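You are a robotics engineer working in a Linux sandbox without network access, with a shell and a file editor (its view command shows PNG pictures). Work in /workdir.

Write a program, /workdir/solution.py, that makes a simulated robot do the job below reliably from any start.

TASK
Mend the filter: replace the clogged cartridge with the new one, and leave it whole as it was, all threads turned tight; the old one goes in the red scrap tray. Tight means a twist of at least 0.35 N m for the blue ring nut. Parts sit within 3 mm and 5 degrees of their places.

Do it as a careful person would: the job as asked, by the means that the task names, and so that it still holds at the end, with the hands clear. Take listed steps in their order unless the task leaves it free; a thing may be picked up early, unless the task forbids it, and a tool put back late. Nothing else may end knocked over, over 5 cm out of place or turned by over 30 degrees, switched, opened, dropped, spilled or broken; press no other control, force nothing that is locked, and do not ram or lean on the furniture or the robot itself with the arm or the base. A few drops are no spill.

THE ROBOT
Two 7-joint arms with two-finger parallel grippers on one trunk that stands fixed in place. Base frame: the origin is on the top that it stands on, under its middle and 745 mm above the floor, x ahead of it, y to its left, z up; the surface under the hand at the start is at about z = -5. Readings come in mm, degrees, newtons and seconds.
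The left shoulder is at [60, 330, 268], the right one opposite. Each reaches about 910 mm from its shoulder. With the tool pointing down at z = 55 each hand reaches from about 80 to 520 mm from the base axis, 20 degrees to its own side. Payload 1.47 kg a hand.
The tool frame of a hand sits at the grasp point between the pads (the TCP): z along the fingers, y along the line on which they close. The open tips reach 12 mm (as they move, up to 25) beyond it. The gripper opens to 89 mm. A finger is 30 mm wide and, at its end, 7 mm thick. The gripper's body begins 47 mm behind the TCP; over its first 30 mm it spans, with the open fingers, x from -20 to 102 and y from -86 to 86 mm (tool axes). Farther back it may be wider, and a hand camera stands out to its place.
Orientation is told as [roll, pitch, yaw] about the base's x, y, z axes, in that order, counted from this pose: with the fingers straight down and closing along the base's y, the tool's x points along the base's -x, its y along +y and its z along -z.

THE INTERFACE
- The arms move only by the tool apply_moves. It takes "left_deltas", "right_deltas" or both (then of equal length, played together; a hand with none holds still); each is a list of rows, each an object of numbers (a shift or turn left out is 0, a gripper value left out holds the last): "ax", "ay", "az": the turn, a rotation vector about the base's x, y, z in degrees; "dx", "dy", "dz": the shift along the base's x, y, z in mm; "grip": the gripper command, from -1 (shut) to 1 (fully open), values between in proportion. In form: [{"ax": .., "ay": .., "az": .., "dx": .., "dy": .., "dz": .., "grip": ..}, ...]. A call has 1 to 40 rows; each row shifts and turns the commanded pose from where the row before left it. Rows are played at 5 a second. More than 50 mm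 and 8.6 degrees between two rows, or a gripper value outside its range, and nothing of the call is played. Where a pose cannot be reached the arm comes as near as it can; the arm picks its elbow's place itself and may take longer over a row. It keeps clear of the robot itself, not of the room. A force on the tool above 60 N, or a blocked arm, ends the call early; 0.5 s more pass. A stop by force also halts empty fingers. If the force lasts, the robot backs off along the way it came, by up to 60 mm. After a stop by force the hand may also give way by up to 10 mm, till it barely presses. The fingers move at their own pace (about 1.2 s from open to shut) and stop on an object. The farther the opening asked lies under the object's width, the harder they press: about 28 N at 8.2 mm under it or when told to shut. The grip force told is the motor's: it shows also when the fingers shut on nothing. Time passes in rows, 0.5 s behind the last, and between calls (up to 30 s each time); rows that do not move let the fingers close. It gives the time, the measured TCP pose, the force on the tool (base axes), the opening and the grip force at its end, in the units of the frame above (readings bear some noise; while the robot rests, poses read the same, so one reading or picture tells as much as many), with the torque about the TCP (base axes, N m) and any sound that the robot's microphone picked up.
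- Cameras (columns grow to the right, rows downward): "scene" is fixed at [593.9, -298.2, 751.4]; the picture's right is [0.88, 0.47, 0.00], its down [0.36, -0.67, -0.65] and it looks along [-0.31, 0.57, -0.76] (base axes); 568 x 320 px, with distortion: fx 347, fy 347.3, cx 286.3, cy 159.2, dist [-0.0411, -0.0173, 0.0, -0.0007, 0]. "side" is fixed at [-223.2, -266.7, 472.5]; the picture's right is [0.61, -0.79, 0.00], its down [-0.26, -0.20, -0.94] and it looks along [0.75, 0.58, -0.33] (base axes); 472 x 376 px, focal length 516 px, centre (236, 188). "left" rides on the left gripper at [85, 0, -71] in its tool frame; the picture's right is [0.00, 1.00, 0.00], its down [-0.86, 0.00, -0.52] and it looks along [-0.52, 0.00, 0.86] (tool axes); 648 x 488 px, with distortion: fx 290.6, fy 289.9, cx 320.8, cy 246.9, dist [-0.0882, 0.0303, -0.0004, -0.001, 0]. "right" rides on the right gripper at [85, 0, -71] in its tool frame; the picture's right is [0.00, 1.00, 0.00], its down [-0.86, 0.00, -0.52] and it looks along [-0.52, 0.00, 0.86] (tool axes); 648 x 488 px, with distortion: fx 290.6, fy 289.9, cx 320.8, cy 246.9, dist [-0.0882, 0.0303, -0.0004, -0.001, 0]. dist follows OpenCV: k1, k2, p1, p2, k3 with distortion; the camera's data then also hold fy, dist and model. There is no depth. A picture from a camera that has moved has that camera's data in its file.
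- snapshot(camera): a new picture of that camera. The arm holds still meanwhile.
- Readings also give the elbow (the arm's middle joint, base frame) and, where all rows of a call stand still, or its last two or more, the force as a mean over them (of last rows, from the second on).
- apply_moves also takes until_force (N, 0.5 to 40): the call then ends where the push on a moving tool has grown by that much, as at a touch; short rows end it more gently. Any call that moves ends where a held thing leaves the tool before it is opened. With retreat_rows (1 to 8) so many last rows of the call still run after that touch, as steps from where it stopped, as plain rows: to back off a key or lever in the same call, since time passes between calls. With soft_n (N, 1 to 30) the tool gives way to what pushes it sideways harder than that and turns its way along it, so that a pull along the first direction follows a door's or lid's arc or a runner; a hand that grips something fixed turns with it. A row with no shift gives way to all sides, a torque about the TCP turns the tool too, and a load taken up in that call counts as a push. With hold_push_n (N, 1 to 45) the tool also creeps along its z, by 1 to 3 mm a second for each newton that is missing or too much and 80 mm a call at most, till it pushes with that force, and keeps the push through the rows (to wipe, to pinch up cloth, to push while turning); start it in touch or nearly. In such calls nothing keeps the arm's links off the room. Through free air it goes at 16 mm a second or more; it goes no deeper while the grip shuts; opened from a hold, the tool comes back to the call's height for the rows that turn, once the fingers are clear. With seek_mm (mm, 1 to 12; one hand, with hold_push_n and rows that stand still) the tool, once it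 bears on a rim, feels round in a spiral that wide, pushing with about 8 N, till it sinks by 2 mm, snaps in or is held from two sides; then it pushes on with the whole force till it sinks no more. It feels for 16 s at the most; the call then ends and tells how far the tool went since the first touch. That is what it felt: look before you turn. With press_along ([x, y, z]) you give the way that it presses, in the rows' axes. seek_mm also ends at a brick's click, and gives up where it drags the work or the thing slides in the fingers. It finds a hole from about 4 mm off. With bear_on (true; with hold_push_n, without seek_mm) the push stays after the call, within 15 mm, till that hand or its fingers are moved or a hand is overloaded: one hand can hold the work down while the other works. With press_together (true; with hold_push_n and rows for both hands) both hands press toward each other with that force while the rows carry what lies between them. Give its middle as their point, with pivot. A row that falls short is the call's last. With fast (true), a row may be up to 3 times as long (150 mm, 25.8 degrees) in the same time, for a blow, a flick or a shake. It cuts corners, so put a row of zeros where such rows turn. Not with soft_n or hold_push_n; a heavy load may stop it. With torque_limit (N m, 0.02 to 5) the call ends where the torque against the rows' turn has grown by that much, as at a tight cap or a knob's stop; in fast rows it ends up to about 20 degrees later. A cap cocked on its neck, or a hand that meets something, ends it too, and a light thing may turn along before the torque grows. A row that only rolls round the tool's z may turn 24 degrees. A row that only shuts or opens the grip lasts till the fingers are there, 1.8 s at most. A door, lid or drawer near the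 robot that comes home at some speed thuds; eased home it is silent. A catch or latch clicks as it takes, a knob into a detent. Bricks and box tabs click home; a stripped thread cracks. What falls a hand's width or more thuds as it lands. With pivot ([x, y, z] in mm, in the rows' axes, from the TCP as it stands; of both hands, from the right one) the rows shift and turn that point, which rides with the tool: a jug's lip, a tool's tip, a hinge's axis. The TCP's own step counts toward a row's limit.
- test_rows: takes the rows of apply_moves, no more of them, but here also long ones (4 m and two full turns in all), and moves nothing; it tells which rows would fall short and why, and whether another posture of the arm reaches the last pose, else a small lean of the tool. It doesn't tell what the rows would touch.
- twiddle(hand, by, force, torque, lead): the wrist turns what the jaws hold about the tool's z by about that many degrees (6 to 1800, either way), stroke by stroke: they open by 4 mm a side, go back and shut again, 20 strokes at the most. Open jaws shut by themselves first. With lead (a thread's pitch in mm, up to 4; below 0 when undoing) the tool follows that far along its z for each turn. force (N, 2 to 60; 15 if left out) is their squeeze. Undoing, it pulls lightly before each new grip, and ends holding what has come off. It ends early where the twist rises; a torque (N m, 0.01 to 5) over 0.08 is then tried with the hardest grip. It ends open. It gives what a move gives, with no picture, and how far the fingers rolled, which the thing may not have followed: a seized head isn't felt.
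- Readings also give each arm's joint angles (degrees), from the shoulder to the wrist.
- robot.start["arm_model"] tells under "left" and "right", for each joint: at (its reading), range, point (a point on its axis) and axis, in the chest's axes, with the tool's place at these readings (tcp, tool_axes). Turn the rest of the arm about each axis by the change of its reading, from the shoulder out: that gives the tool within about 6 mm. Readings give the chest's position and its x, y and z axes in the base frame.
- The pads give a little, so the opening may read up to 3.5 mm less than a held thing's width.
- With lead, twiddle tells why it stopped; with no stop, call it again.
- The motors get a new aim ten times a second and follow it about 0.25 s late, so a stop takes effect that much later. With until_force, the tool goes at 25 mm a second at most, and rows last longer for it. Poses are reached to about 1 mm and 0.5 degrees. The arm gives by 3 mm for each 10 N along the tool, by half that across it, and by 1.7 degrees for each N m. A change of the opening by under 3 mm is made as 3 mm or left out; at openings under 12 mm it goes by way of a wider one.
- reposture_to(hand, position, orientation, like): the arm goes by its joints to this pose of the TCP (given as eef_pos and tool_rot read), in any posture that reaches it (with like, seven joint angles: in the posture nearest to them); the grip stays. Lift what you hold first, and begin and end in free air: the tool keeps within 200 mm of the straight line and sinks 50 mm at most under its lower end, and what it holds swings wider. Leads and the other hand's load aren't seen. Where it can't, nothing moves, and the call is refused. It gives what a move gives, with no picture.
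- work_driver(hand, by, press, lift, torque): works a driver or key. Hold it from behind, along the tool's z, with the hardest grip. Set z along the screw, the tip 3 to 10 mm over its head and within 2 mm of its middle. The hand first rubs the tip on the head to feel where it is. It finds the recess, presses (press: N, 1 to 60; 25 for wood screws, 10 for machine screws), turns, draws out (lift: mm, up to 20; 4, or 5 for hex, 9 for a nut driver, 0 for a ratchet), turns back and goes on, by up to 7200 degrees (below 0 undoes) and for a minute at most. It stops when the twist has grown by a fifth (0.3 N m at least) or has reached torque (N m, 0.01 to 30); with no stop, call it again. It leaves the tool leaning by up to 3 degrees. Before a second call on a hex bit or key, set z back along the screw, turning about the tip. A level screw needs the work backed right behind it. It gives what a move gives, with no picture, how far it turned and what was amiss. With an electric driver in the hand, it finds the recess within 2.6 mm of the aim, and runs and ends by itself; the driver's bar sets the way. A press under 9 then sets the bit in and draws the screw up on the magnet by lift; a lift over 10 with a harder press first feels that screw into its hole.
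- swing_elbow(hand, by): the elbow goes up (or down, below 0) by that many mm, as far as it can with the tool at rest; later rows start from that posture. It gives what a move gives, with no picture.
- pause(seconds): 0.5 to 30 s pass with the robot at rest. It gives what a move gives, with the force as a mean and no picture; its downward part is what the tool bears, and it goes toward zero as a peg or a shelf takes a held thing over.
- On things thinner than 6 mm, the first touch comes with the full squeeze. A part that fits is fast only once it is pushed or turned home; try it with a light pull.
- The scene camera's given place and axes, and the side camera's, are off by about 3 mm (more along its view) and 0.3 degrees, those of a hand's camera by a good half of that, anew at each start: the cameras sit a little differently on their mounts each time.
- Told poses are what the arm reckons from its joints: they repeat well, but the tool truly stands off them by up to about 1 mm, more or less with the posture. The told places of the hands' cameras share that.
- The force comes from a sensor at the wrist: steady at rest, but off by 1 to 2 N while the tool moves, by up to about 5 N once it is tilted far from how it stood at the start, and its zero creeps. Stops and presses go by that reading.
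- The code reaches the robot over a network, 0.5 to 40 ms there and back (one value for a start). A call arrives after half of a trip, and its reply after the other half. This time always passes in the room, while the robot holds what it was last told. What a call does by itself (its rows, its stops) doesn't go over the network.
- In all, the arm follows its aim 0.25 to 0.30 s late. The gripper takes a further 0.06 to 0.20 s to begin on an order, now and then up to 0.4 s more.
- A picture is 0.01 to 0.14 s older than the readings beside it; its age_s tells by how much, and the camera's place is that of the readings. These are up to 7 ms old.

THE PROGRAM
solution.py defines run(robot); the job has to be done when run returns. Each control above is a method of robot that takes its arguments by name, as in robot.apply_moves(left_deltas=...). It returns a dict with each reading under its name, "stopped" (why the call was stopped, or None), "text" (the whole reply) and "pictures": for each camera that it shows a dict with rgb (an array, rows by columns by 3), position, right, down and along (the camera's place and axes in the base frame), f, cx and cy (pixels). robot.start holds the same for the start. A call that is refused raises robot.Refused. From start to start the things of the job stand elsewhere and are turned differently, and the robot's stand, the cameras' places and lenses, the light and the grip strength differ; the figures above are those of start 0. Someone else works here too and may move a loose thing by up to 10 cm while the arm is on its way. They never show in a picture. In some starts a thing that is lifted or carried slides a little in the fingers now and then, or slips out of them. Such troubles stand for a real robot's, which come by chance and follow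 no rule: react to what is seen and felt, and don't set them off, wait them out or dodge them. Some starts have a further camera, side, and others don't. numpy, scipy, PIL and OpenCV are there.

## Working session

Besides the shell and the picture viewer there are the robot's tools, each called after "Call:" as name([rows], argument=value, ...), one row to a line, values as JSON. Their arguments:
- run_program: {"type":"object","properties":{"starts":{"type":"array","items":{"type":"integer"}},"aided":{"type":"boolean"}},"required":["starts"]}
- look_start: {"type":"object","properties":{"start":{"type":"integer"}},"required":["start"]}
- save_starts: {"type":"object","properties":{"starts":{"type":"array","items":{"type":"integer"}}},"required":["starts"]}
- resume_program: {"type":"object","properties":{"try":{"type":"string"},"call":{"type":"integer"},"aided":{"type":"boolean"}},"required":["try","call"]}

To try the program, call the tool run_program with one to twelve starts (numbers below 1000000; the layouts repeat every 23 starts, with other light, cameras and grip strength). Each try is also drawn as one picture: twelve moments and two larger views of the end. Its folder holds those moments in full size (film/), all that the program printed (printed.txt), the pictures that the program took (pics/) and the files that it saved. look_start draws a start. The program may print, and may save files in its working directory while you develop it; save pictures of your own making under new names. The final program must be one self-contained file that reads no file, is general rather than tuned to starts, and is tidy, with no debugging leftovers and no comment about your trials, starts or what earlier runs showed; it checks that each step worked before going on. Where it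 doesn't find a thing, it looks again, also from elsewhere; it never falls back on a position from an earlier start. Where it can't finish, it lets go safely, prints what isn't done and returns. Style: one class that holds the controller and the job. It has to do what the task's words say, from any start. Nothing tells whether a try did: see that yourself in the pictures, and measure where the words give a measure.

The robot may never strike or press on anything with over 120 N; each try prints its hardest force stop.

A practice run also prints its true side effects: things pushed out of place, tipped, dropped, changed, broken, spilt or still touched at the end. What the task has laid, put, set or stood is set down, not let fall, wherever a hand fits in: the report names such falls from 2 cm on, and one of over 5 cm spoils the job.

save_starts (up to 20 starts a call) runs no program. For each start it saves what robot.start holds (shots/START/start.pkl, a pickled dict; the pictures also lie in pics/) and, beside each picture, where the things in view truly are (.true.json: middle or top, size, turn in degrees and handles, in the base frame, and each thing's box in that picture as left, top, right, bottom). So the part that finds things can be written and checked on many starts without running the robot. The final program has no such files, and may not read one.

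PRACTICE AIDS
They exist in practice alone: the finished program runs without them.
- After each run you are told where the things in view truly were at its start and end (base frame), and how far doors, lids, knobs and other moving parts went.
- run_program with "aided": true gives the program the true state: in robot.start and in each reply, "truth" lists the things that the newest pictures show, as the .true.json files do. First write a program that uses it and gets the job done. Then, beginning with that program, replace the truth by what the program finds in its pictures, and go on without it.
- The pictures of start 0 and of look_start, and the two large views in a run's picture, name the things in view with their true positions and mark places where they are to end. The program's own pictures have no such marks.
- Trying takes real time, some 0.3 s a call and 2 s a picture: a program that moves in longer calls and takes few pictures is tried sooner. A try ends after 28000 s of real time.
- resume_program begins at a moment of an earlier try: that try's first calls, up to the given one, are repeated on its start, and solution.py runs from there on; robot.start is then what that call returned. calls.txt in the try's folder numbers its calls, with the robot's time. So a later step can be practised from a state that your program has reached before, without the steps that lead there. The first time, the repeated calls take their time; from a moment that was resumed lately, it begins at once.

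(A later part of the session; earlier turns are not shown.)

```bash
cd /workdir && ls && cat build.sh && wc -l src/*.py
```

```text
__pycache__
build.sh
dev
m_scene.png
m_side.png
old
pics
runs
shots
solution.py
src
start0
summ.py
v.png
v_right.png
v_side.png
cd /workdir
if [ "$1" = dev ]; then cat src/a_vision.py src/b_job.py dev/tail.py $2 > solution.py; else cat src/a_vision.py src/b_job.py > solution.py; fi
python3 -m pyflakes solution.py 2>/dev/null || python3 -m py_compile solution.py
  388 src/a_vision.py
 1014 src/b_job.py
 1402 total
```

```bash
cd /workdir && sed -n 1,420p src/b_job.py
```

```text
NECK_HEIGHT = 118  # of its rim over the table
DOME_TOP = 36
TRAY_FLOOR = 4
TIGHT = 0.35  # N m
MAX_STEPS, MAX_SETBACKS = 150, 24
LEFT_BASE, RIGHT_BASE = np.array([60.0, 330.0, 0.0]), np.array([60.0, -330.0, 0.0])
LOOKOUTS = (((265, 150, 450), -130), ((370, -70, 400), -120), ((400, 330, 400), -130), ((330, 130, 400), 40))
HANDOVER = np.array([340.0, 130.0, 390.0])
# Places of the right hand when it points level, each with the bearing of its fingers.
STATIONS = {"in": ((340, 130, 350), 70), "near": ((299, 17, 350), 70), "aside": ((415, -100, 350), 48)}
WRISTS = (-90, -60, -120, -30, -150, 0, 30, 60, 90, 120, 150)  # angles of the last joint, the handiest first
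TEAM_WRIST = 105  # the one that turns the left hand's camera away from the right hand
PROBES = ((0, 0), (2.2, 0), (-2.2, 0), (0, 2.2), (0, -2.2), (4.4, 0), (-4.4, 0))  # where to feel for an opening
OPEN = 89
PALM = 47  # from the grasp point back to the gripper's body
PAD = 8  # from the fingertips back to the place on the pads that grips
STIFFNESS = 1.7  # of the left arm, in newtons per mm downward
# Points on the left hand in its own frame, which is the base's when it points down: z is up, the camera at -x.
HAND = np.array([(x, y, z) for xs, half, heights in (((-17, 17), 50, (10,)), ((-38, 20), 80, (47,)),
                                                     ((-102, -70), 45, (47, 100)), ((-40, 40), 70, (77, 130, 180)),
                                                     ((-110, 0, 110), 100, (250,)))
                 for x in xs for y in np.linspace(-half, half, 5) for z in heights])


def tip_length(gap):
    """How far the fingertips reach beyond the grasp point at this opening."""
    return np.sqrt(55 ** 2 - (gap / 2 - 9) ** 2) - 30


def pad_depth(tilt):
    """How far the corner of a tilted finger lies under the place that grips."""
    return PAD * np.cos(np.radians(tilt)) + 12 * abs(np.sin(np.radians(tilt)))


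def wrapped(angle):
    return (angle + 180) % 360 - 180


def bearing_of(vector):
    return np.degrees(np.arctan2(vector[1], vector[0]))


def lean_of(axis):
    """How far an axis leans from upright toward x."""
    return np.degrees(np.arctan2(axis[0], axis[2])) if axis[2] > -0.99 else 180.0


def yaw_for(point, wrist):
    """The left hand's yaw over a point, with its last joint at about this angle."""
    return bearing_of(point - LEFT_BASE) + 180 + wrist


def back_from(point):
    """Where the right hand sets out for a point beside the filter."""
    return point + 150 * unit((RIGHT_BASE - point) * LEVEL) + 350 * UP


def row(shift=(0, 0, 0), turn=(0, 0, 0)):
    return dict(zip(("dx", "dy", "dz", "ax", "ay", "az"), map(float, (*shift, *turn))))


def rows_between(start, goal, step, turn):
    """Rows from one pose of the left hand to another, on a way that keeps off the arm's base."""
    change = goal - start
    count = int(np.ceil(max(np.linalg.norm(change[:3]) / step, np.linalg.norm(change[3:]) / turn, 1)))
    path = np.linspace(start, goal, count + 1)
    radii = apart(path[:, :3], LEFT_BASE)
    path[:, :3] += unit((path[:, :3] - LEFT_BASE) * LEVEL) * (min(radii[0], radii[-1], 260) - radii).clip(0)[:, None]
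    return [row(b[:3] - a[:3], (turn_of(b[3:]) * turn_of(a[3:]).inv()).as_rotvec(degrees=True)) for a, b in zip(path, path[1:])]


def grip_order(gap):
    return float(np.clip(2 * gap / OPEN - 1, -1, 1))


def room_from(posts, points):
    """How far the points stay from upright posts, each given as (x, y, z of its top, radius)."""
    posts = np.array(posts, float)[:, None]
    return np.maximum(apart(posts[..., :3], points) - posts[..., 3], points[..., 2] - posts[..., 2]).min()


class FilterMender:
    """Drives the arms and does the job. A step that did not work raises RuntimeError."""

    def __init__(self, robot):
        self.robot = robot
        self.reading = robot.start
        self.aim = np.array([*self.reading["left_eef_pos"], *self.reading["left_tool_rot"]])  # as commanded
        self.mount = np.zeros(6)  # the left camera's error on its mount
        self.size = 1.0
        self.table = -5.0
        self.tray = None
        self.spares = None
        self.rear = None  # the way from the filter to the leaflet behind it
        self.fixtures = [(0, 0, 900, 60), (*LEFT_BASE[:2], 300, 80), (*RIGHT_BASE[:2], 400, 130)]
        self.overview = None
        self.places = {}  # the pose of each part that is neither astray nor in the left hand
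        self.astray = {}  # the piles that have fallen, and where each was last
        self.load = ()  # the pile in the left hand,
        self.hold = None  # its pose in the hand,
        self.square = True  # and whether it was gripped upright, from straight above
        self.misses = []  # the grips that failed
        self.helper = "rest"  # where the right hand is: at rest, at one of its stations or on the filter's plate
        self.scrapped = False
        self.tight = False
        self.done = False

    # ---- The arms

    def read(self, name, hand="left"):
        return np.array(self.reading[f"{hand}_{name}"])

    def force(self):
        return np.array(self.reading.get("left_mean force", self.reading["left_wrist_force"]))

    def wrist(self):
        return self.read("joint angles")[6]

    def play(self, rows, hand="left", **limits):
        """Play the rows, and tell whether they ran to their end."""
        for first in range(0, len(rows), 40):
            self.reading = self.robot.apply_moves(**{f"{hand}_deltas": rows[first:first + 40]}, **limits)
            if self.reading["stopped"]:
                return False
        return True

    def grip(self, gap, hand="left"):
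        self.play([{"grip": grip_order(gap)}, {}], hand)
        return self.read("finger_gap", hand)

    def measured(self):
        """The left hand's pose, with its yaw unwrapped by the wrist's angle."""
        pose = np.concatenate([self.read("eef_pos"), self.read("tool_rot")])
        pose[5] += 360 * np.round((yaw_for(pose[:3], self.wrist()) - pose[5]) / 360)
        return pose

    def move(self, position=None, angles=None, step=30.0, turn=8.0, gap=None, settle=True, **limits):
        """Move the left hand; return False where one of the limits stopped it."""
        start = self.aim
        goal = np.concatenate([start[:3] if position is None else position, start[3:] if angles is None else angles])
        rows = rows_between(start, goal, step, turn)
        if gap is not None:
            rows[0]["grip"] = grip_order(gap)
        through = self.play(rows + [{}, {}] * settle, **limits)
        if through:
            self.aim = goal
        elif "row's line" in self.reading["text"]:
            change = goal - start
            self.aim = start + change * ((self.read("eef_pos") - start[:3]) @ change[:3]) / (change[:3] @ change[:3])
        else:
            self.aim = self.measured()
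        self.check_load()
        if not through and not limits:
            raise RuntimeError(f"the left arm was {self.reading['stopped']}")
        shortfall = through * (np.linalg.norm(self.read("eef_pos") - goal[:3]) - np.linalg.norm(self.force()))
        if shortfall > 15 or "out of reach" in self.reading["text"]:
            self.aim = self.measured()
        if shortfall > 15 and settle:
            raise RuntimeError("the left arm fell short")
        return through

    def lift(self, height, **options):
        return self.move(self.aim[:3] + height * UP, **options)

    def roll(self, angle, turn=23.0, **options):
        return self.move(angles=self.aim[3:] + angle * UP, turn=turn, **options)

    def ease(self, position, angles=None, **options):
        """Move the left hand slowly, where it should touch nothing."""
        if not self.move(position, angles, step=8, until_force=8, **options):
            raise RuntimeError("something is in the way of the left hand")

    def bear_down(self, push):
        """Press on what is gripped with this force. The arm springs outward as it gives, so its aim is drawn in."""
        force = self.force()
        give = (UP + 0.3 * unit((self.aim[:3] - LEFT_BASE) * LEVEL)) * (push - force[2]) / STIFFNESS
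        self.move(self.aim[:3] - 0.9 * give + 0.3 * force * LEVEL, step=5)

    def reposture(self, hand, position, angles, like):
        self.reading = self.robot.reposture_to(hand=hand, position=list(map(float, position)), like=list(map(float, like)),
                                               orientation=wrapped(np.array(angles, float)).tolist())
        if self.reading["stopped"]:
            raise RuntimeError(f"the {hand} arm was {self.reading['stopped']}")

    def straighten(self):
        """Bring the left arm into its working posture, high over the table and with the elbow up."""
        self.lift(420 - self.aim[2], settle=False)
        place, wrist = LOOKOUTS[0]
        yaw = yaw_for(np.array(place), wrist)
        self.reposture("left", place, [0, 0, yaw], [180 + wrist - yaw, -15, 0, 70, 0, 85, wrist])
        self.aim = np.array([*place, 0, 0, yaw])

    def safe_height(self):
        """The height at which the left hand and its load pass over the filter."""
        hanging = 20
        if self.load:
            hanging = np.linalg.norm(np.vstack(bodies_of(shape_of(self.load), self.hold, 0)), axis=1).max()
        return self.table + (NECK_HEIGHT + 36) * self.size + 15 + hanging

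    def travel(self, point, yaw, height=0.0, gap=None):
        """Rise clear of the work, if need be of the leaflet too, and go over a point with the fingers down."""
        for drift in (0, 50, 50):  # where the arm cannot rise, it edges toward the open
            if self.aim[2] < self.safe_height() - 3:
                under = self.aim[:3] * LEVEL + drift * unit((HANDOVER - self.aim[:3]) * LEVEL)
                self.move(under + self.safe_height() * UP, step=20, settle=False)
        if np.abs(self.aim[3:5]).max() > 5:
            self.move(angles=self.aim[3:] * UP, settle=False)
        if np.abs(self.read("joint angles")[[2, 4]]).max() > 55 and not self.load and self.helper == "rest":
            with suppress(self.robot.Refused):
                self.straighten()
        goal = np.array([*point[:2], max(height, self.safe_height()), 0, 0, yaw])
        rooms = [self.clearance(pose) for pose in np.linspace(self.aim, goal, 20)]
        if min(rooms) < min(rooms[0], rooms[-1], 0):
            self.lift(self.safe_height() + 130 - self.aim[2], settle=False)
            self.move(goal[:3] * LEVEL + self.aim[2] * UP, goal[3:], settle=False)
        self.move(goal[:3], goal[3:], gap=gap)

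    def within_reach(self, pose):
        """Whether the left hand can go over a pose, tilt, and come down to it."""
        over = np.array([*pose[:2], max(pose[2], self.safe_height()), *pose[3:]])
        way = [self.aim, over * [1, 1, 1, 0, 0, 1], over, pose]
        rows = [each for a, b in zip(way, way[1:]) for each in rows_between(a, b, 60, 18)]
        return "fall short" not in self.robot.test_rows(left_deltas=rows)["text"]

    def steer(self, point, yaw, lever=0.0):
        """Bring the load upright to a point; return the level error at lever along its axis."""
        axis = self.hold.axis
        angles = [np.degrees(np.arctan2(axis[1], axis[2])), -np.degrees(np.arcsin(axis[0])), yaw]
        self.move(point - turn_of(angles).apply(self.hold.origin), angles, step=12)
        now = self.held_pose()
        return (now.origin + lever * now.axis - point) * LEVEL

    def held_pose(self):
        turn = turn_of(self.read("tool_rot"))
        return Pose(self.read("eef_pos") + turn.apply(self.hold.origin), turn.apply(self.hold.axis), self.size)

    # ---- What is where

    def pile_with(self, name):
        origin = self.places[name].origin
        return tuple(other for other in SHAPES if other in self.places and apart(self.places[other].origin, origin) < 8
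                     and abs(self.places[other].origin[2] - origin[2]) < 120)

    def on_table(self):
        """The poses of the parts that the right hand does not hold either."""
        return {name: pose for name, pose in self.places.items() if pose.origin[2] < HANDOVER[2] - 80}

    def rise_of(self, pose):
        """How far a part stands over its seat on the filter."""
        return pose.origin[2] - self.places[NECK].origin[2]

    def sits(self, name, within=None):
        """Whether a part is upright on the filter, and seated or no more than this over its seat."""
        return (name in self.pile_with(NECK) and self.places[name].axis[2] == 1
                and self.rise_of(self.places[name]) < (within or PARTS[name].seated))

    def ready_for(self, name):
        """Whether the filter holds just the parts that go on before this one."""
        before = ASSEMBLY[:ASSEMBLY.index(name)]
        return all(map(self.sits, before)) and set(self.pile_with(NECK)) <= {NECK, *before, name}

    def lose(self, pile, point):
        for name in pile:
            self.places.pop(name, None)
        self.astray[pile] = point
        self.scrapped &= OLD not in pile

    def lade(self, pile):
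        for name in pile:
            self.places.pop(name, None)
        self.load = pile

    def unload(self):
        pile, pose, self.load = self.load, self.held_pose(), ()
        if pose.axis[2] > 0.99:
            self.places.update(dict.fromkeys(pile, pose._replace(axis=UP)))
        else:
            self.lose(pile, waist_of(pile, pose))

    def check_load(self):
        reason = self.reading["stopped"] or ""
        if self.load and ("left hand" in reason and "left the tool" in reason or self.read("finger_gap") < 8):
            pile, self.load = self.load, ()
            self.lose(pile, self.read("eef_pos"))
            raise RuntimeError(f"the {pile[0]} slipped out of the fingers")

    def solids(self, but=()):
        """The robot, the leaflet and the parts, as posts."""
        return self.fixtures + [(*(pose.origin + SHAPES[name][-1].high * self.size * UP), 28)
                                for name, pose in self.on_table().items() if name not in but]

    def low_things(self):
        """The trays and the filter's base, as posts."""
        if self.tray is None:
            return []
        neck = self.places[NECK].origin
        return [(*place[:2], self.table + height, radius) for place, height, radius in (
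            (self.tray, 33, 105), (self.spares, 18, 75), (neck, 10, 92), (neck, 48, 60))]

    def clearance(self, pose, but=()):
        """How far the left hand's body, in this pose, stays from the table and what is on it."""
        posts = self.solids(but) + self.low_things() + [(0, 0, self.table, 2000)]
        return room_from(posts, pose[:3] + turn_of(pose[3:]).apply(HAND))

    def misses_at(self, point):
        return sum(np.linalg.norm(point - miss.waist) < 25 for miss in self.misses)

    def credit(self, pile, pose):
        """How much a sighting counts: nothing in the table or in another thing, and less for each grip that failed there."""
        waist = waist_of(pile, pose)
        possible = foot_of(pile, pose)[2] > self.table - 6 and room_from(self.solids(), waist) > -12
        return possible * 0.85 ** self.misses_at(waist)

    # ---- Looking

    def look(self, at_load=False):
        """A view from the left hand, without the gripper and, unless wanted, without its load."""
        view = remount(make_view(self.robot.snapshot(camera="left")["pictures"]["left"]), self.mount)
        gap = self.read("finger_gap")
        sections = ((tip_length(gap) + 1, 11, gap / 2 + 9), (tip_length(gap) - 30, 17, gap / 2 + 24), (-PALM, 17, 90))
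        finger = np.array([[x, y, -z] for z, half, outer in sections for x in (-half, half) for y in (gap / 2 - 1, outer)])
        body = np.array([[x, y, PALM] for x in (-38, 20) for y in (-90, 90)])
        turn = turn_of(self.read("tool_rot"))
        view = hide(view, [self.read("eef_pos") + turn.apply(part) for part in (finger, finger * [1, -1, 1], body)])
        if self.load and not at_load:
            view = hide(view, bodies_of(shape_of(self.load), self.held_pose(), 2 if self.square else 6))
        return view

    def muted(self, view):
        """The view with fainter edges on the parts whose places are known."""
        known = [body for name, pose in self.on_table().items() for body in bodies_of(SHAPES[name], pose, 2)]
        return view._replace(grain=view.grain * (0.4 + 0.6 * hide(view, known).clear[..., None]))

    def lookouts(self):
        """Views of the whole work place, from one place after another."""
        for place, wrist in LOOKOUTS:
            place = np.array(place, float)
            self.travel(place, yaw_for(place, wrist), place[2], gap=None if self.load else OPEN)
            yield self.look()

    def views_of(self, point, wrists=(90, -90), height=0.0):
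        """Views of a point, one for each wrist angle, from as nearly over it as the hand has room to turn."""
        over = point * LEVEL + max(height, point[2] + 80, self.safe_height()) * UP
        for place in np.linspace(over, HANDOVER, 30):
            if apart(place, LEFT_BASE) < 620 and min(self.clearance([*place, 0, 0, yaw]) for yaw in range(0, 360, 30)) > 15:
                break
        views = []
        for wrist in wrists:
            yaw = yaw_for(place, wrist)
            if apart(self.aim[:3], place) < 1 and self.aim[2] > place[2] - 1 and not self.aim[3:5].any():
                self.roll(yaw - self.aim[5], settle=False)
            offset = turn_of([0, 0, yaw]).apply([35 if self.load else 0, 0, 0])
            self.travel(place + offset, yaw, place[2], gap=None if self.load else OPEN)
            views.append(self.look())
        return views

    def sightings(self, pile, guesses, views):
        """Poses anywhere on the table that look like a pile: the good ones at once, the doubtful ones last."""
        cells = [cell for cell in (HANDOVER * LEVEL + grid(480, 80)).reshape(-1, 3) if apart(cell, LEFT_BASE) < 720 and cell[0] > 0]
        doubtful = []
        for view in views:
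            found = (search(shape_of(pile), [shifted(guess, cell) for guess in guesses], [view], 40, keep=2) for cell in cells)
            found = best_first((score * self.credit(pile, pose), pose) for score, pose in found)
            yield from (pose for score, pose in found[:3] if score > SEEN[pile[-1]])
            doubtful += found
        yield from (pose for score, pose in best_first(doubtful) if score > 0.08)

    def find_tray(self, view):
        for view in chain([view], self.lookouts()):
            middle = find_tray(view, HANDOVER * LEVEL + (self.table + 20) * UP)
            if middle is not None:
                return middle
        raise RuntimeError("the scrap tray is nowhere to be seen")

    def locate(self, pile):
        """Measure a pile from two opposite sides, so that the camera's errors cancel; it may have been moved."""
        pose = last = self.places[pile[0]]
        shape = top_shape(pile, min(self.rise_of(last), PARTS[NUT].inside) if pile[0] == NUT else 0)
        for _ in range(2):
            views = self.views_of(pose.origin)
            score, pose = measure(shape, pose, views, range(-16, 17, 4), 15)
            if score > SEEN[pile[0]] * (1 if pose.axis[2] == 1 else 0.55) or pile == (OLD,) and self.helper_holds():
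                for name in pile:
                    covered = name == NECK or NECK in pile and name != pile[0]
                    self.places[name] = shifted(self.places[name], (pose.origin - last.origin) * LEVEL) if covered else pose
                return pose
            _, pose = search(shape, [last], self.views_of(last.origin, height=last.origin[2] + 200), 160)
        if pile != (NECK,):
            self.lose(pile[:1] if NECK in pile else pile, last.origin)
        raise RuntimeError(f"the {pile[0]} is not where it was")

    def find_on(self, pile, base):
        """See whether a pile that is astray has fallen upright on a base, and if so note its place."""
        pose = self.places[base]
        rises = np.arange(0, min(PARTS[pile[-1]].mouth, 45) + 12, 4)
        shape = top_shape((*pile, *self.pile_with(base), NECK))
        score, found = measure(shape, pose, self.views_of(pose.origin + rises[-1] / 2 * UP), rises, 6)
        if score > SEEN[pile[0]] and apart(found.origin, pose.origin) < 7 and found.origin[2] > pose.origin[2] - 4:
            self.places.update(dict.fromkeys(pile, found))
            del self.astray[pile]
        return pile not in self.astray

    def leads(self, pile, lying):
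        """Points on which a fallen pile may rest, the likeliest first."""
        last, neck = self.astray[pile] * LEVEL + self.table * UP, self.places[NECK].origin
        guesses = [shifted(pose, self.table * UP) for pose in lying]
        sighted = (foot_of(pile, pose) for pose in self.sightings(pile, guesses, map(self.muted, self.lookouts())))
        tray, visited = self.tray * LEVEL + self.table * UP, []
        for point in chain([last], islice(sighted, 2), [neck, tray], islice(sighted, 12), last + circle(90, 0, 90)[0]):
            if all(np.linalg.norm(point - other) > 25 for other in visited):
                visited.append(point)
                yield point

    def recover(self, pile):
        """Find a pile that has fallen. If only its lowest part is found, the others stay astray."""
        if apart(self.astray[pile], self.places[NECK].origin) < 120 and self.find_on(pile, NECK):
            return
        lying = [resting(pile, 2 * UP, axis, self.size) for axis in resting_axes(pile)]
```

```bash
cd /workdir && sed -n 420,740p src/b_job.py
```

```text
        lying = [resting(pile, 2 * UP, axis, self.size) for axis in resting_axes(pile)]
        found = [(0.0, None, pile)]
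        for count, point in enumerate(self.leads(pile, lying)):
            views = [self.muted(view) for view in self.views_of(point + 60 * UP)]
            guesses = [shifted(pose, point + rise * UP) for pose in lying for rise in (0, 15, 30)]
            for parts in {pile, pile[-1:]}:
                found += [(score * self.credit(parts, pose) * (1 if parts == pile else 0.7), pose, parts)
                          for score, pose in make_out(parts, guesses, views)]
            score, pose, parts = best_first(found)[0]
            if score > SEEN[pile[-1]] * max(1.5 - 0.08 * count, 0.7):
                self.places.update(dict.fromkeys(parts, pose))
                point = self.astray.pop(pile)
                self.astray.update({(name,): point for name in pile if name not in parts})
                return
        raise RuntimeError(f"the {pile[-1]} is nowhere to be seen")

    def recheck_hold(self):
        """See whether the load has slid in the fingers since it was gripped, and allow for that."""
        shape, view = shape_of(self.load), self.look(at_load=True)
        turn = turn_of(self.read("tool_rot")).inv()
        view = view._replace(position=turn.apply(view.position - self.read("eef_pos")), axes=turn.apply(view.axes))
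        slides = np.arange(-20, 20.1, 0.5)[:, None] * UP
        scores = likeness(shape, self.hold, view, slides)
        if scores.max() > max(0.2, 1.4 * scores[np.abs(slides[:, 2]) <= 2].max()):
            self.hold = shifted(self.hold, slides[scores.argmax()])

    def feel_height(self):
        """Touch the top of the dome, and correct the camera's error in height by it."""
        top = self.places[DOME].origin + (DOME_TOP * self.size + tip_length(0)) * UP
        self.grip(0)
        self.move(top + 12 * UP, step=10)
        self.lift(-22, step=1.5, until_force=3)
        error = self.read("eef_pos")[2] - top[2]
        self.lift(15, settle=False)
        if abs(error) < 7:
            self.mount[:3] += error * self.overview.axes[:, 2]
            self.table += error
            self.places = {name: shifted(pose, error * UP) for name, pose in self.places.items()}

    def survey(self):
        """Find the things, and measure the filter's size and the camera's error on it."""
        self.overview = next(self.lookouts())
        shape = shape_of((NUT, DOME))
        guesses = [Pose((self.table + NECK_HEIGHT * size) * UP, UP, size) for size in (0.93, 1.0, 1.07)]
        for pose in islice(self.sightings((NUT, DOME), guesses, chain([self.overview], self.lookouts())), 8):
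            views = self.views_of(pose.origin, (-90, 90), 280) + self.views_of(pose.origin, (150, 30, -90))
            _, pose = search(shape, [shifted(pose, rise * UP) for rise in range(-20, 21, 4)], views, 18)
            pose, mount = refine(shape, pose, views, (5, 5, 8), growth=0.05, slack=1.5)
            if min(likeness(shape, pose, remount(view, mount))[0] for view in views) > SEEN[NUT]:
                break
        else:
            raise RuntimeError("the filter is nowhere to be seen")
        self.places = dict.fromkeys((NUT, DOME, SEAL, OLD, NECK), pose)
        self.mount, self.size, self.table = self.mount + mount, pose.size, pose.origin[2] - NECK_HEIGHT * pose.size
        self.feel_height()
        self.overview = next(self.lookouts())
        guess = resting((NEW,), (self.table + TRAY_FLOOR) * UP, UP, self.size)
        spare = next(self.sightings((NEW,), [guess], chain([self.overview], self.lookouts())), None)
        if spare is None:
            raise RuntimeError("the new cartridge is nowhere to be seen")
        self.places[NEW], self.spares, self.tray = spare, spare.origin, self.find_tray(self.overview)
        rear = turn_of([0, 0, -6]).apply(unit(np.cross(self.tray - self.spares, UP)))
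        self.rear = rear * np.sign(rear @ (pose.origin - LEFT_BASE / 2))
        self.fixtures += [(*(pose.origin + back * self.rear + along * np.cross(UP, self.rear))[:2], top, 30)
                          for back, top in ((125, 100), (155, 190), (190, 270), (240, 270), (290, 270), (340, 270))
                          for along in range(-255, 256, 30)]
        self.fixtures.append((*self.spares[:2], self.table + 35, 28))

    def free_spot(self, view, near, hidden=0):
        """The bare place on the table that lies nearest to a point and has room for the hand, or None."""
        neck = self.places[NECK].origin
        plane, room = room_map(view, neck * LEVEL + self.table * UP, hidden)
        free = (room > 55) & ((plane - neck) @ self.rear < 0) & (apart(plane, self.tray) > 150) & (plane[..., 0] > 130)
        free &= (apart(plane, LEFT_BASE) > 220) & (apart(plane, LEFT_BASE) < 520) & (apart(plane, 0) > 190)
        free &= (apart(plane, RIGHT_BASE) > 320) & (apart(plane, self.read("eef_pos", "right")) > 250)
        for name, pose in self.on_table().items():
            free &= apart(plane, pose.origin) > (145 if name in (NECK, *CARTRIDGES) else 85)
        return plane[free][apart(plane[free], near).argmin()] if free.any() else None

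    # ---- Taking and putting

    def grips_on(self, pile, pose):
        """Ways to grip a pile, as (awkwardness, pose of the hand, width).

        The fingers close across the pile's axis. The hand tilts toward the top of a pile that has fallen
        over, so that it can stand it up by tilting the other way.
        """
        whole, top, bottom = self.pile_with(pile[0]), PARTS[pile[0]], PARTS[pile[-1]]
        fallen = pose.axis[2] < 0.7
        wrists = WRISTS if self.helper == "rest" else (TEAM_WRIST,)
        if abs(pose.axis[2]) < 0.99:
            wrists = wrapped(bearing_of(pose.axis) - yaw_for(pose.origin, 0) + np.array([0, 180]))
        for wrist in wrists:
            yaw = yaw_for(pose.origin, wrist)
            lean = lean_of(turn_of([0, 0, -yaw]).apply(pose.axis))
            ideal = lean - np.sign(lean) * fallen * (42 if abs(lean) < 150 else bottom.side + 35)
            tilts = (np.clip(ideal, -35, 55), 0, 18, -18, 35, -35) if pile == whole or lean else (0,)
            for tilt, roll in product(tilts, (0, 15, -15) if fallen else (0,)):
                turn = Rotation.from_rotvec(roll * pose.axis, degrees=True) * turn_of([0, tilt, yaw])
                angles = (turn_of([0, 0, -yaw]) * turn).as_euler("xyz", degrees=True).round(6) + yaw * UP
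                places = [(bottom.waist * self.size, bottom.girth * self.size)] * int(fallen)
                if not fallen or pile[-1] in CARTRIDGES:
                    places.append((top.tips * self.size + pad_depth(lean - tilt), top.width * self.size))
                for rank, (height, width) in enumerate(places):
                    pad = pose.origin + height * pose.axis
                    pad[2] = max(pad[2], self.table + 2 + pad_depth(tilt) + abs(turn.apply([0, width / 2 + 14, 0])[2]))
                    hand = np.array([*(pad + turn.apply(UP) * (tip_length(width) - PAD)), *angles])
                    tips = pad + turn.apply(list(product((-12, 12), (-width / 2 - 14, width / 2 + 14), [-PAD])))
                    room = min(self.clearance(hand, whole), room_from(self.solids(whole), tips) + 3, 30)
                    misses = sum(2 if np.abs(hand - miss.hand).max() < 12 else apart(hand, miss.hand) < 15 for miss in self.misses)
                    yield (6 * misses - min(room, 3), round(abs(tilt - ideal)), abs(roll), rank, -(room // 8)), hand, width

    def close_on(self, pile, hand, width):
        """Bring the open hand from above into this pose, and shut it on a pile that is this wide."""
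        gap = width + (18 if self.square else 12)
        self.travel(hand[:3], hand[5], hand[2] + 45, gap=gap)
        roomy = self.square and self.clearance(hand, self.pile_with(pile[0])) > 15
        self.move(hand[:3] + 45 * UP if roomy else None, hand[3:], step=15)
        self.ease(hand[:3] + (self.aim[:3] - self.read("eef_pos")) * LEVEL + 4 * UP)
        self.move(hand[:3] + (self.aim[:3] - self.read("eef_pos")) * LEVEL, step=4, until_force=5)
        if abs(self.grip(0) - width) > (3 if self.square else 0.3 * width):
            self.grip(gap)
            raise RuntimeError(f"the fingers missed the {pile[0]}")

    def grasp(self, pile):
        """Grip a pile, or only its top part if the filter or the right hand holds the rest."""
        pose = self.locate(pile)
        loose = NECK not in pile and self.helper != "in"
        pile = pile if loose else pile[:1]
        for _, hand, width in sorted(self.grips_on(pile, pose), key=lambda way: way[0])[:60]:
            if self.within_reach(hand):
                break
        else:
            raise RuntimeError(f"the {pile[0]} is out of reach")
        self.square = pose.axis[2] == 1 and not hand[3:5].any()
        try:
            self.close_on(pile, hand, width)
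        except RuntimeError:
            waist = waist_of(pile, pose)
            self.misses.append(Miss(hand, waist))
            if loose and self.misses_at(waist) > 1:
                self.lose(pile, waist)
            raise
        origin, axis = turn_of(self.read("tool_rot")).inv().apply([pose.origin - self.read("eef_pos"), pose.axis]) * [1, 0, 1]
        self.hold = Pose(origin, unit(axis), self.size)
        self.lade(pile)

    def take(self, pile):
        """Pick a pile up; from the filter, its top part."""
        self.grasp(pile)
        if NECK not in pile or not self.square:
            if not self.lift(20, step=5, settle=False, until_force=8):
                self.bear_down(0)
                self.release()
                raise RuntimeError(f"the {pile[0]} is caught on something")
        elif pile[0] == NUT:
            self.unscrew()
        else:
            self.lift_off()

    def lift_off(self):
        """Lift the load off the filter, and see which other parts come with it."""
        pile = self.load + self.pile_with(NECK)
        self.lift(16, step=4, until_force=12)
        self.lift(max(56 - self.rise_of(self.held_pose()), 1), step=8)
        view, lift = self.look(at_load=True), self.rise_of(self.held_pose()) / self.size
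        self.lade(max((pile[:count] for count in range(len(self.load), len(pile))), key=lambda lifted: search(
            shape_of(pile, lifted, lift), [self.places[NECK]], [view], 3)[0]))

    def release(self):
        self.unload()
        self.grip(self.read("finger_gap") + 20)
        self.lift(45, step=15, settle=False)

    def placing(self, point, yaw):
        """The (room, pose) of the hand that rests the load on a point: upright if it can tilt so far, or else on its side."""
        lean, slender = lean_of(self.hold.axis), self.load[-1] in CARTRIDGES
        tilt = np.clip(-lean, -47 if slender else -35, 60)
        if abs(lean + tilt) > (5 if slender else 45):
            tilt = np.clip(min(PARTS[self.load[-1]].side, 120) * np.sign(lean) - lean, -35, 60)
        origin, axis = turn_of([0, tilt, yaw]).apply([self.hold.origin, self.hold.axis])
        position = resting(self.load, point, axis, self.size).origin - origin
        room = min(self.clearance([*position, 0, each, yaw]) for each in ([tilt] if abs(lean + tilt) < 45 else [tilt, -35, 55]))
        return room, np.array([*position, 0, tilt, yaw])

    def lower_into(self, hand):
        """Bring the hand from above into this pose, by touch, and let go."""
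        self.move(hand[:3] + 25 * UP if self.square else None, hand[3:], step=15, settle=False)
        if not self.square:
            self.ease(hand[:3] + 25 * UP, settle=False)
        if self.lift(-40, step=2.5, until_force=4):
            raise RuntimeError(f"nothing bears the {self.load[0]}")
        if self.read("eef_pos")[2] > hand[2] + 18:
            raise RuntimeError(f"something is in the way of the {self.load[0]}")
        self.release()

    def set_down(self, point):
        self.recheck_hold()
        ways = [self.placing(point, yaw_for(point, wrist)) for wrist in WRISTS]
        hand = next((hand for _, hand in best_first((min(room, 24) // 8, hand) for room, hand in ways) if self.within_reach(hand)), None)
        if hand is None:
            raise RuntimeError(f"the place for the {self.load[0]} is out of reach")
        self.travel(hand[:3], hand[5])
        self.lower_into(hand)

    def right_up(self):
        """Turn up a load that had fallen over where it lay, if there is room for that, or else in the open."""
        spot = self.aim[:3] * LEVEL + self.table * UP
        room, hand = self.placing(spot, self.aim[5])
        useful = abs(hand[4] - self.aim[4]) > 45
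        if not (useful and room > 3 and room_from(self.solids() + self.low_things(), spot) > 20 and self.within_reach(hand)):
            return self.park()
        self.lift(hand[2] + 25 - self.aim[2], step=15, settle=False)
        self.lower_into(hand)

    def park(self):
        """Put the load on a bare place of the table: near the filter, or in the open if the hand has to tilt."""
        near = self.places[NECK].origin - (0 if self.square else 200) * self.rear
        spot = self.free_spot(self.overview, near)
        lookouts = self.lookouts()
        for _ in LOOKOUTS:
            if spot is None:
                self.overview = next(lookouts)
                spot = self.free_spot(self.overview, near)
            if spot is not None:
                self.travel(spot, yaw_for(spot, WRISTS[0]))
                planned, spot = spot, self.free_spot(self.look(), spot, hidden=1)
                if spot is not None and apart(spot, planned) < 10:
                    return self.set_down(spot)
        raise RuntimeError("there is no room on the table")

    def check_scrap(self):
        """See that the old cartridge stands or lies on the floor of the scrap tray."""
        try:
            self.locate((OLD,))
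        except RuntimeError:
            if (OLD,) not in self.astray:
                raise
            self.recover((OLD,))
        foot = foot_of((OLD,), self.places[OLD])
        self.tray = self.find_tray(self.look())
        self.scrapped = bool(apart(foot, self.tray) < 52 and foot[2] < self.table + TRAY_FLOOR + 10)
        return self.scrapped

    def scrap(self):
        """Stand the old cartridge in the middle of the scrap tray."""
        for _ in range(3):
            planned = self.tray
            self.tray = self.find_tray(*self.views_of(planned, WRISTS[:1], self.safe_height() + 30))
            if apart(self.tray, planned) < 15:
                break
        self.set_down(self.tray * LEVEL + (self.table + TRAY_FLOOR) * UP)
        self.check_scrap()

    # ---- The right hand

    def helper_rows(self, position, angles):
        shift = np.array(position) - self.read("eef_pos", "right")
        turn = (turn_of(angles) * turn_of(self.read("tool_rot", "right")).inv()).as_rotvec(degrees=True)
        count = max(8, int(np.linalg.norm(shift) / 20))
        return [row(shift / count, turn / count)] * count + [{}]

    def move_helper(self, position, angles):
        if not self.play(self.helper_rows(position, angles), "right"):
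            self.check_load()
            raise RuntimeError(f"the right arm was {self.reading['stopped']}")

    def rest_helper(self):
        self.reposture("right", [260, -420, 420], [0, 0, 30], [-25, -30, 0, 130, 0, 80, 125])
        self.helper = "rest"

    def send_helper(self, station):
        """Bring the right hand to rest or to a station, by way of the one near the handover."""
        poses = {name: (place, [0, 90, bearing - 180]) for name, (place, bearing) in STATIONS.items()}
        if self.helper == station:
            return
        if self.helper == "rest":
            self.reposture("right", *poses["near"], [36, -47, 11, 165, 138, 41, -137])
        self.helper = "near"
        self.move_helper(*poses["near"])
        if station == "rest":
            return self.rest_helper()
        self.move_helper(*poses[station])
        self.helper = station

    def helper_holds(self):
        return abs(self.read("finger_gap", "right") - PARTS[OLD].girth * self.size) < 5

    def dismiss_helper(self):
        """Open the right hand and send it to rest; what it should still hold has slipped out."""
        dropped = tuple(name for name in SHAPES if name in self.places and name not in self.on_table())
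        if dropped:
            self.lose(dropped, self.read("eef_pos", "right"))
        if self.helper == "plate":
            self.travel(self.aim[:3], yaw_for(self.aim[:3], TEAM_WRIST))
            self.play([row(5 * UP)] * 6, "right")
            self.move_helper(back_from(self.read("eef_pos", "right")), self.read("tool_rot", "right"))
            self.rest_helper()
        self.grip(OPEN, "right")
        self.send_helper("rest")

    def hand_over(self):
        """Give the old cartridge to the right hand, and pull off what sticks on it."""
        yaw = yaw_for(HANDOVER, TEAM_WRIST)
        self.travel(HANDOVER, yaw, HANDOVER[2])
        self.recheck_hold()
        self.steer(HANDOVER, yaw)
        self.send_helper("in")
        self.grip(0, "right")
        if not self.helper_holds():
            raise RuntimeError("the right hand missed the old cartridge")
        pile = self.load
        if abs(self.read("finger_gap") - PARTS[pile[0]].width * self.size) > 3:
            return self.release()
        self.unload()
        self.lade(pile[:1])
        self.lift(75, step=5)

    def take_from_helper(self):
        """Take the top part of what the right hand holds."""
        self.travel(self.aim[:3], self.aim[5], HANDOVER[2] + 80)
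```

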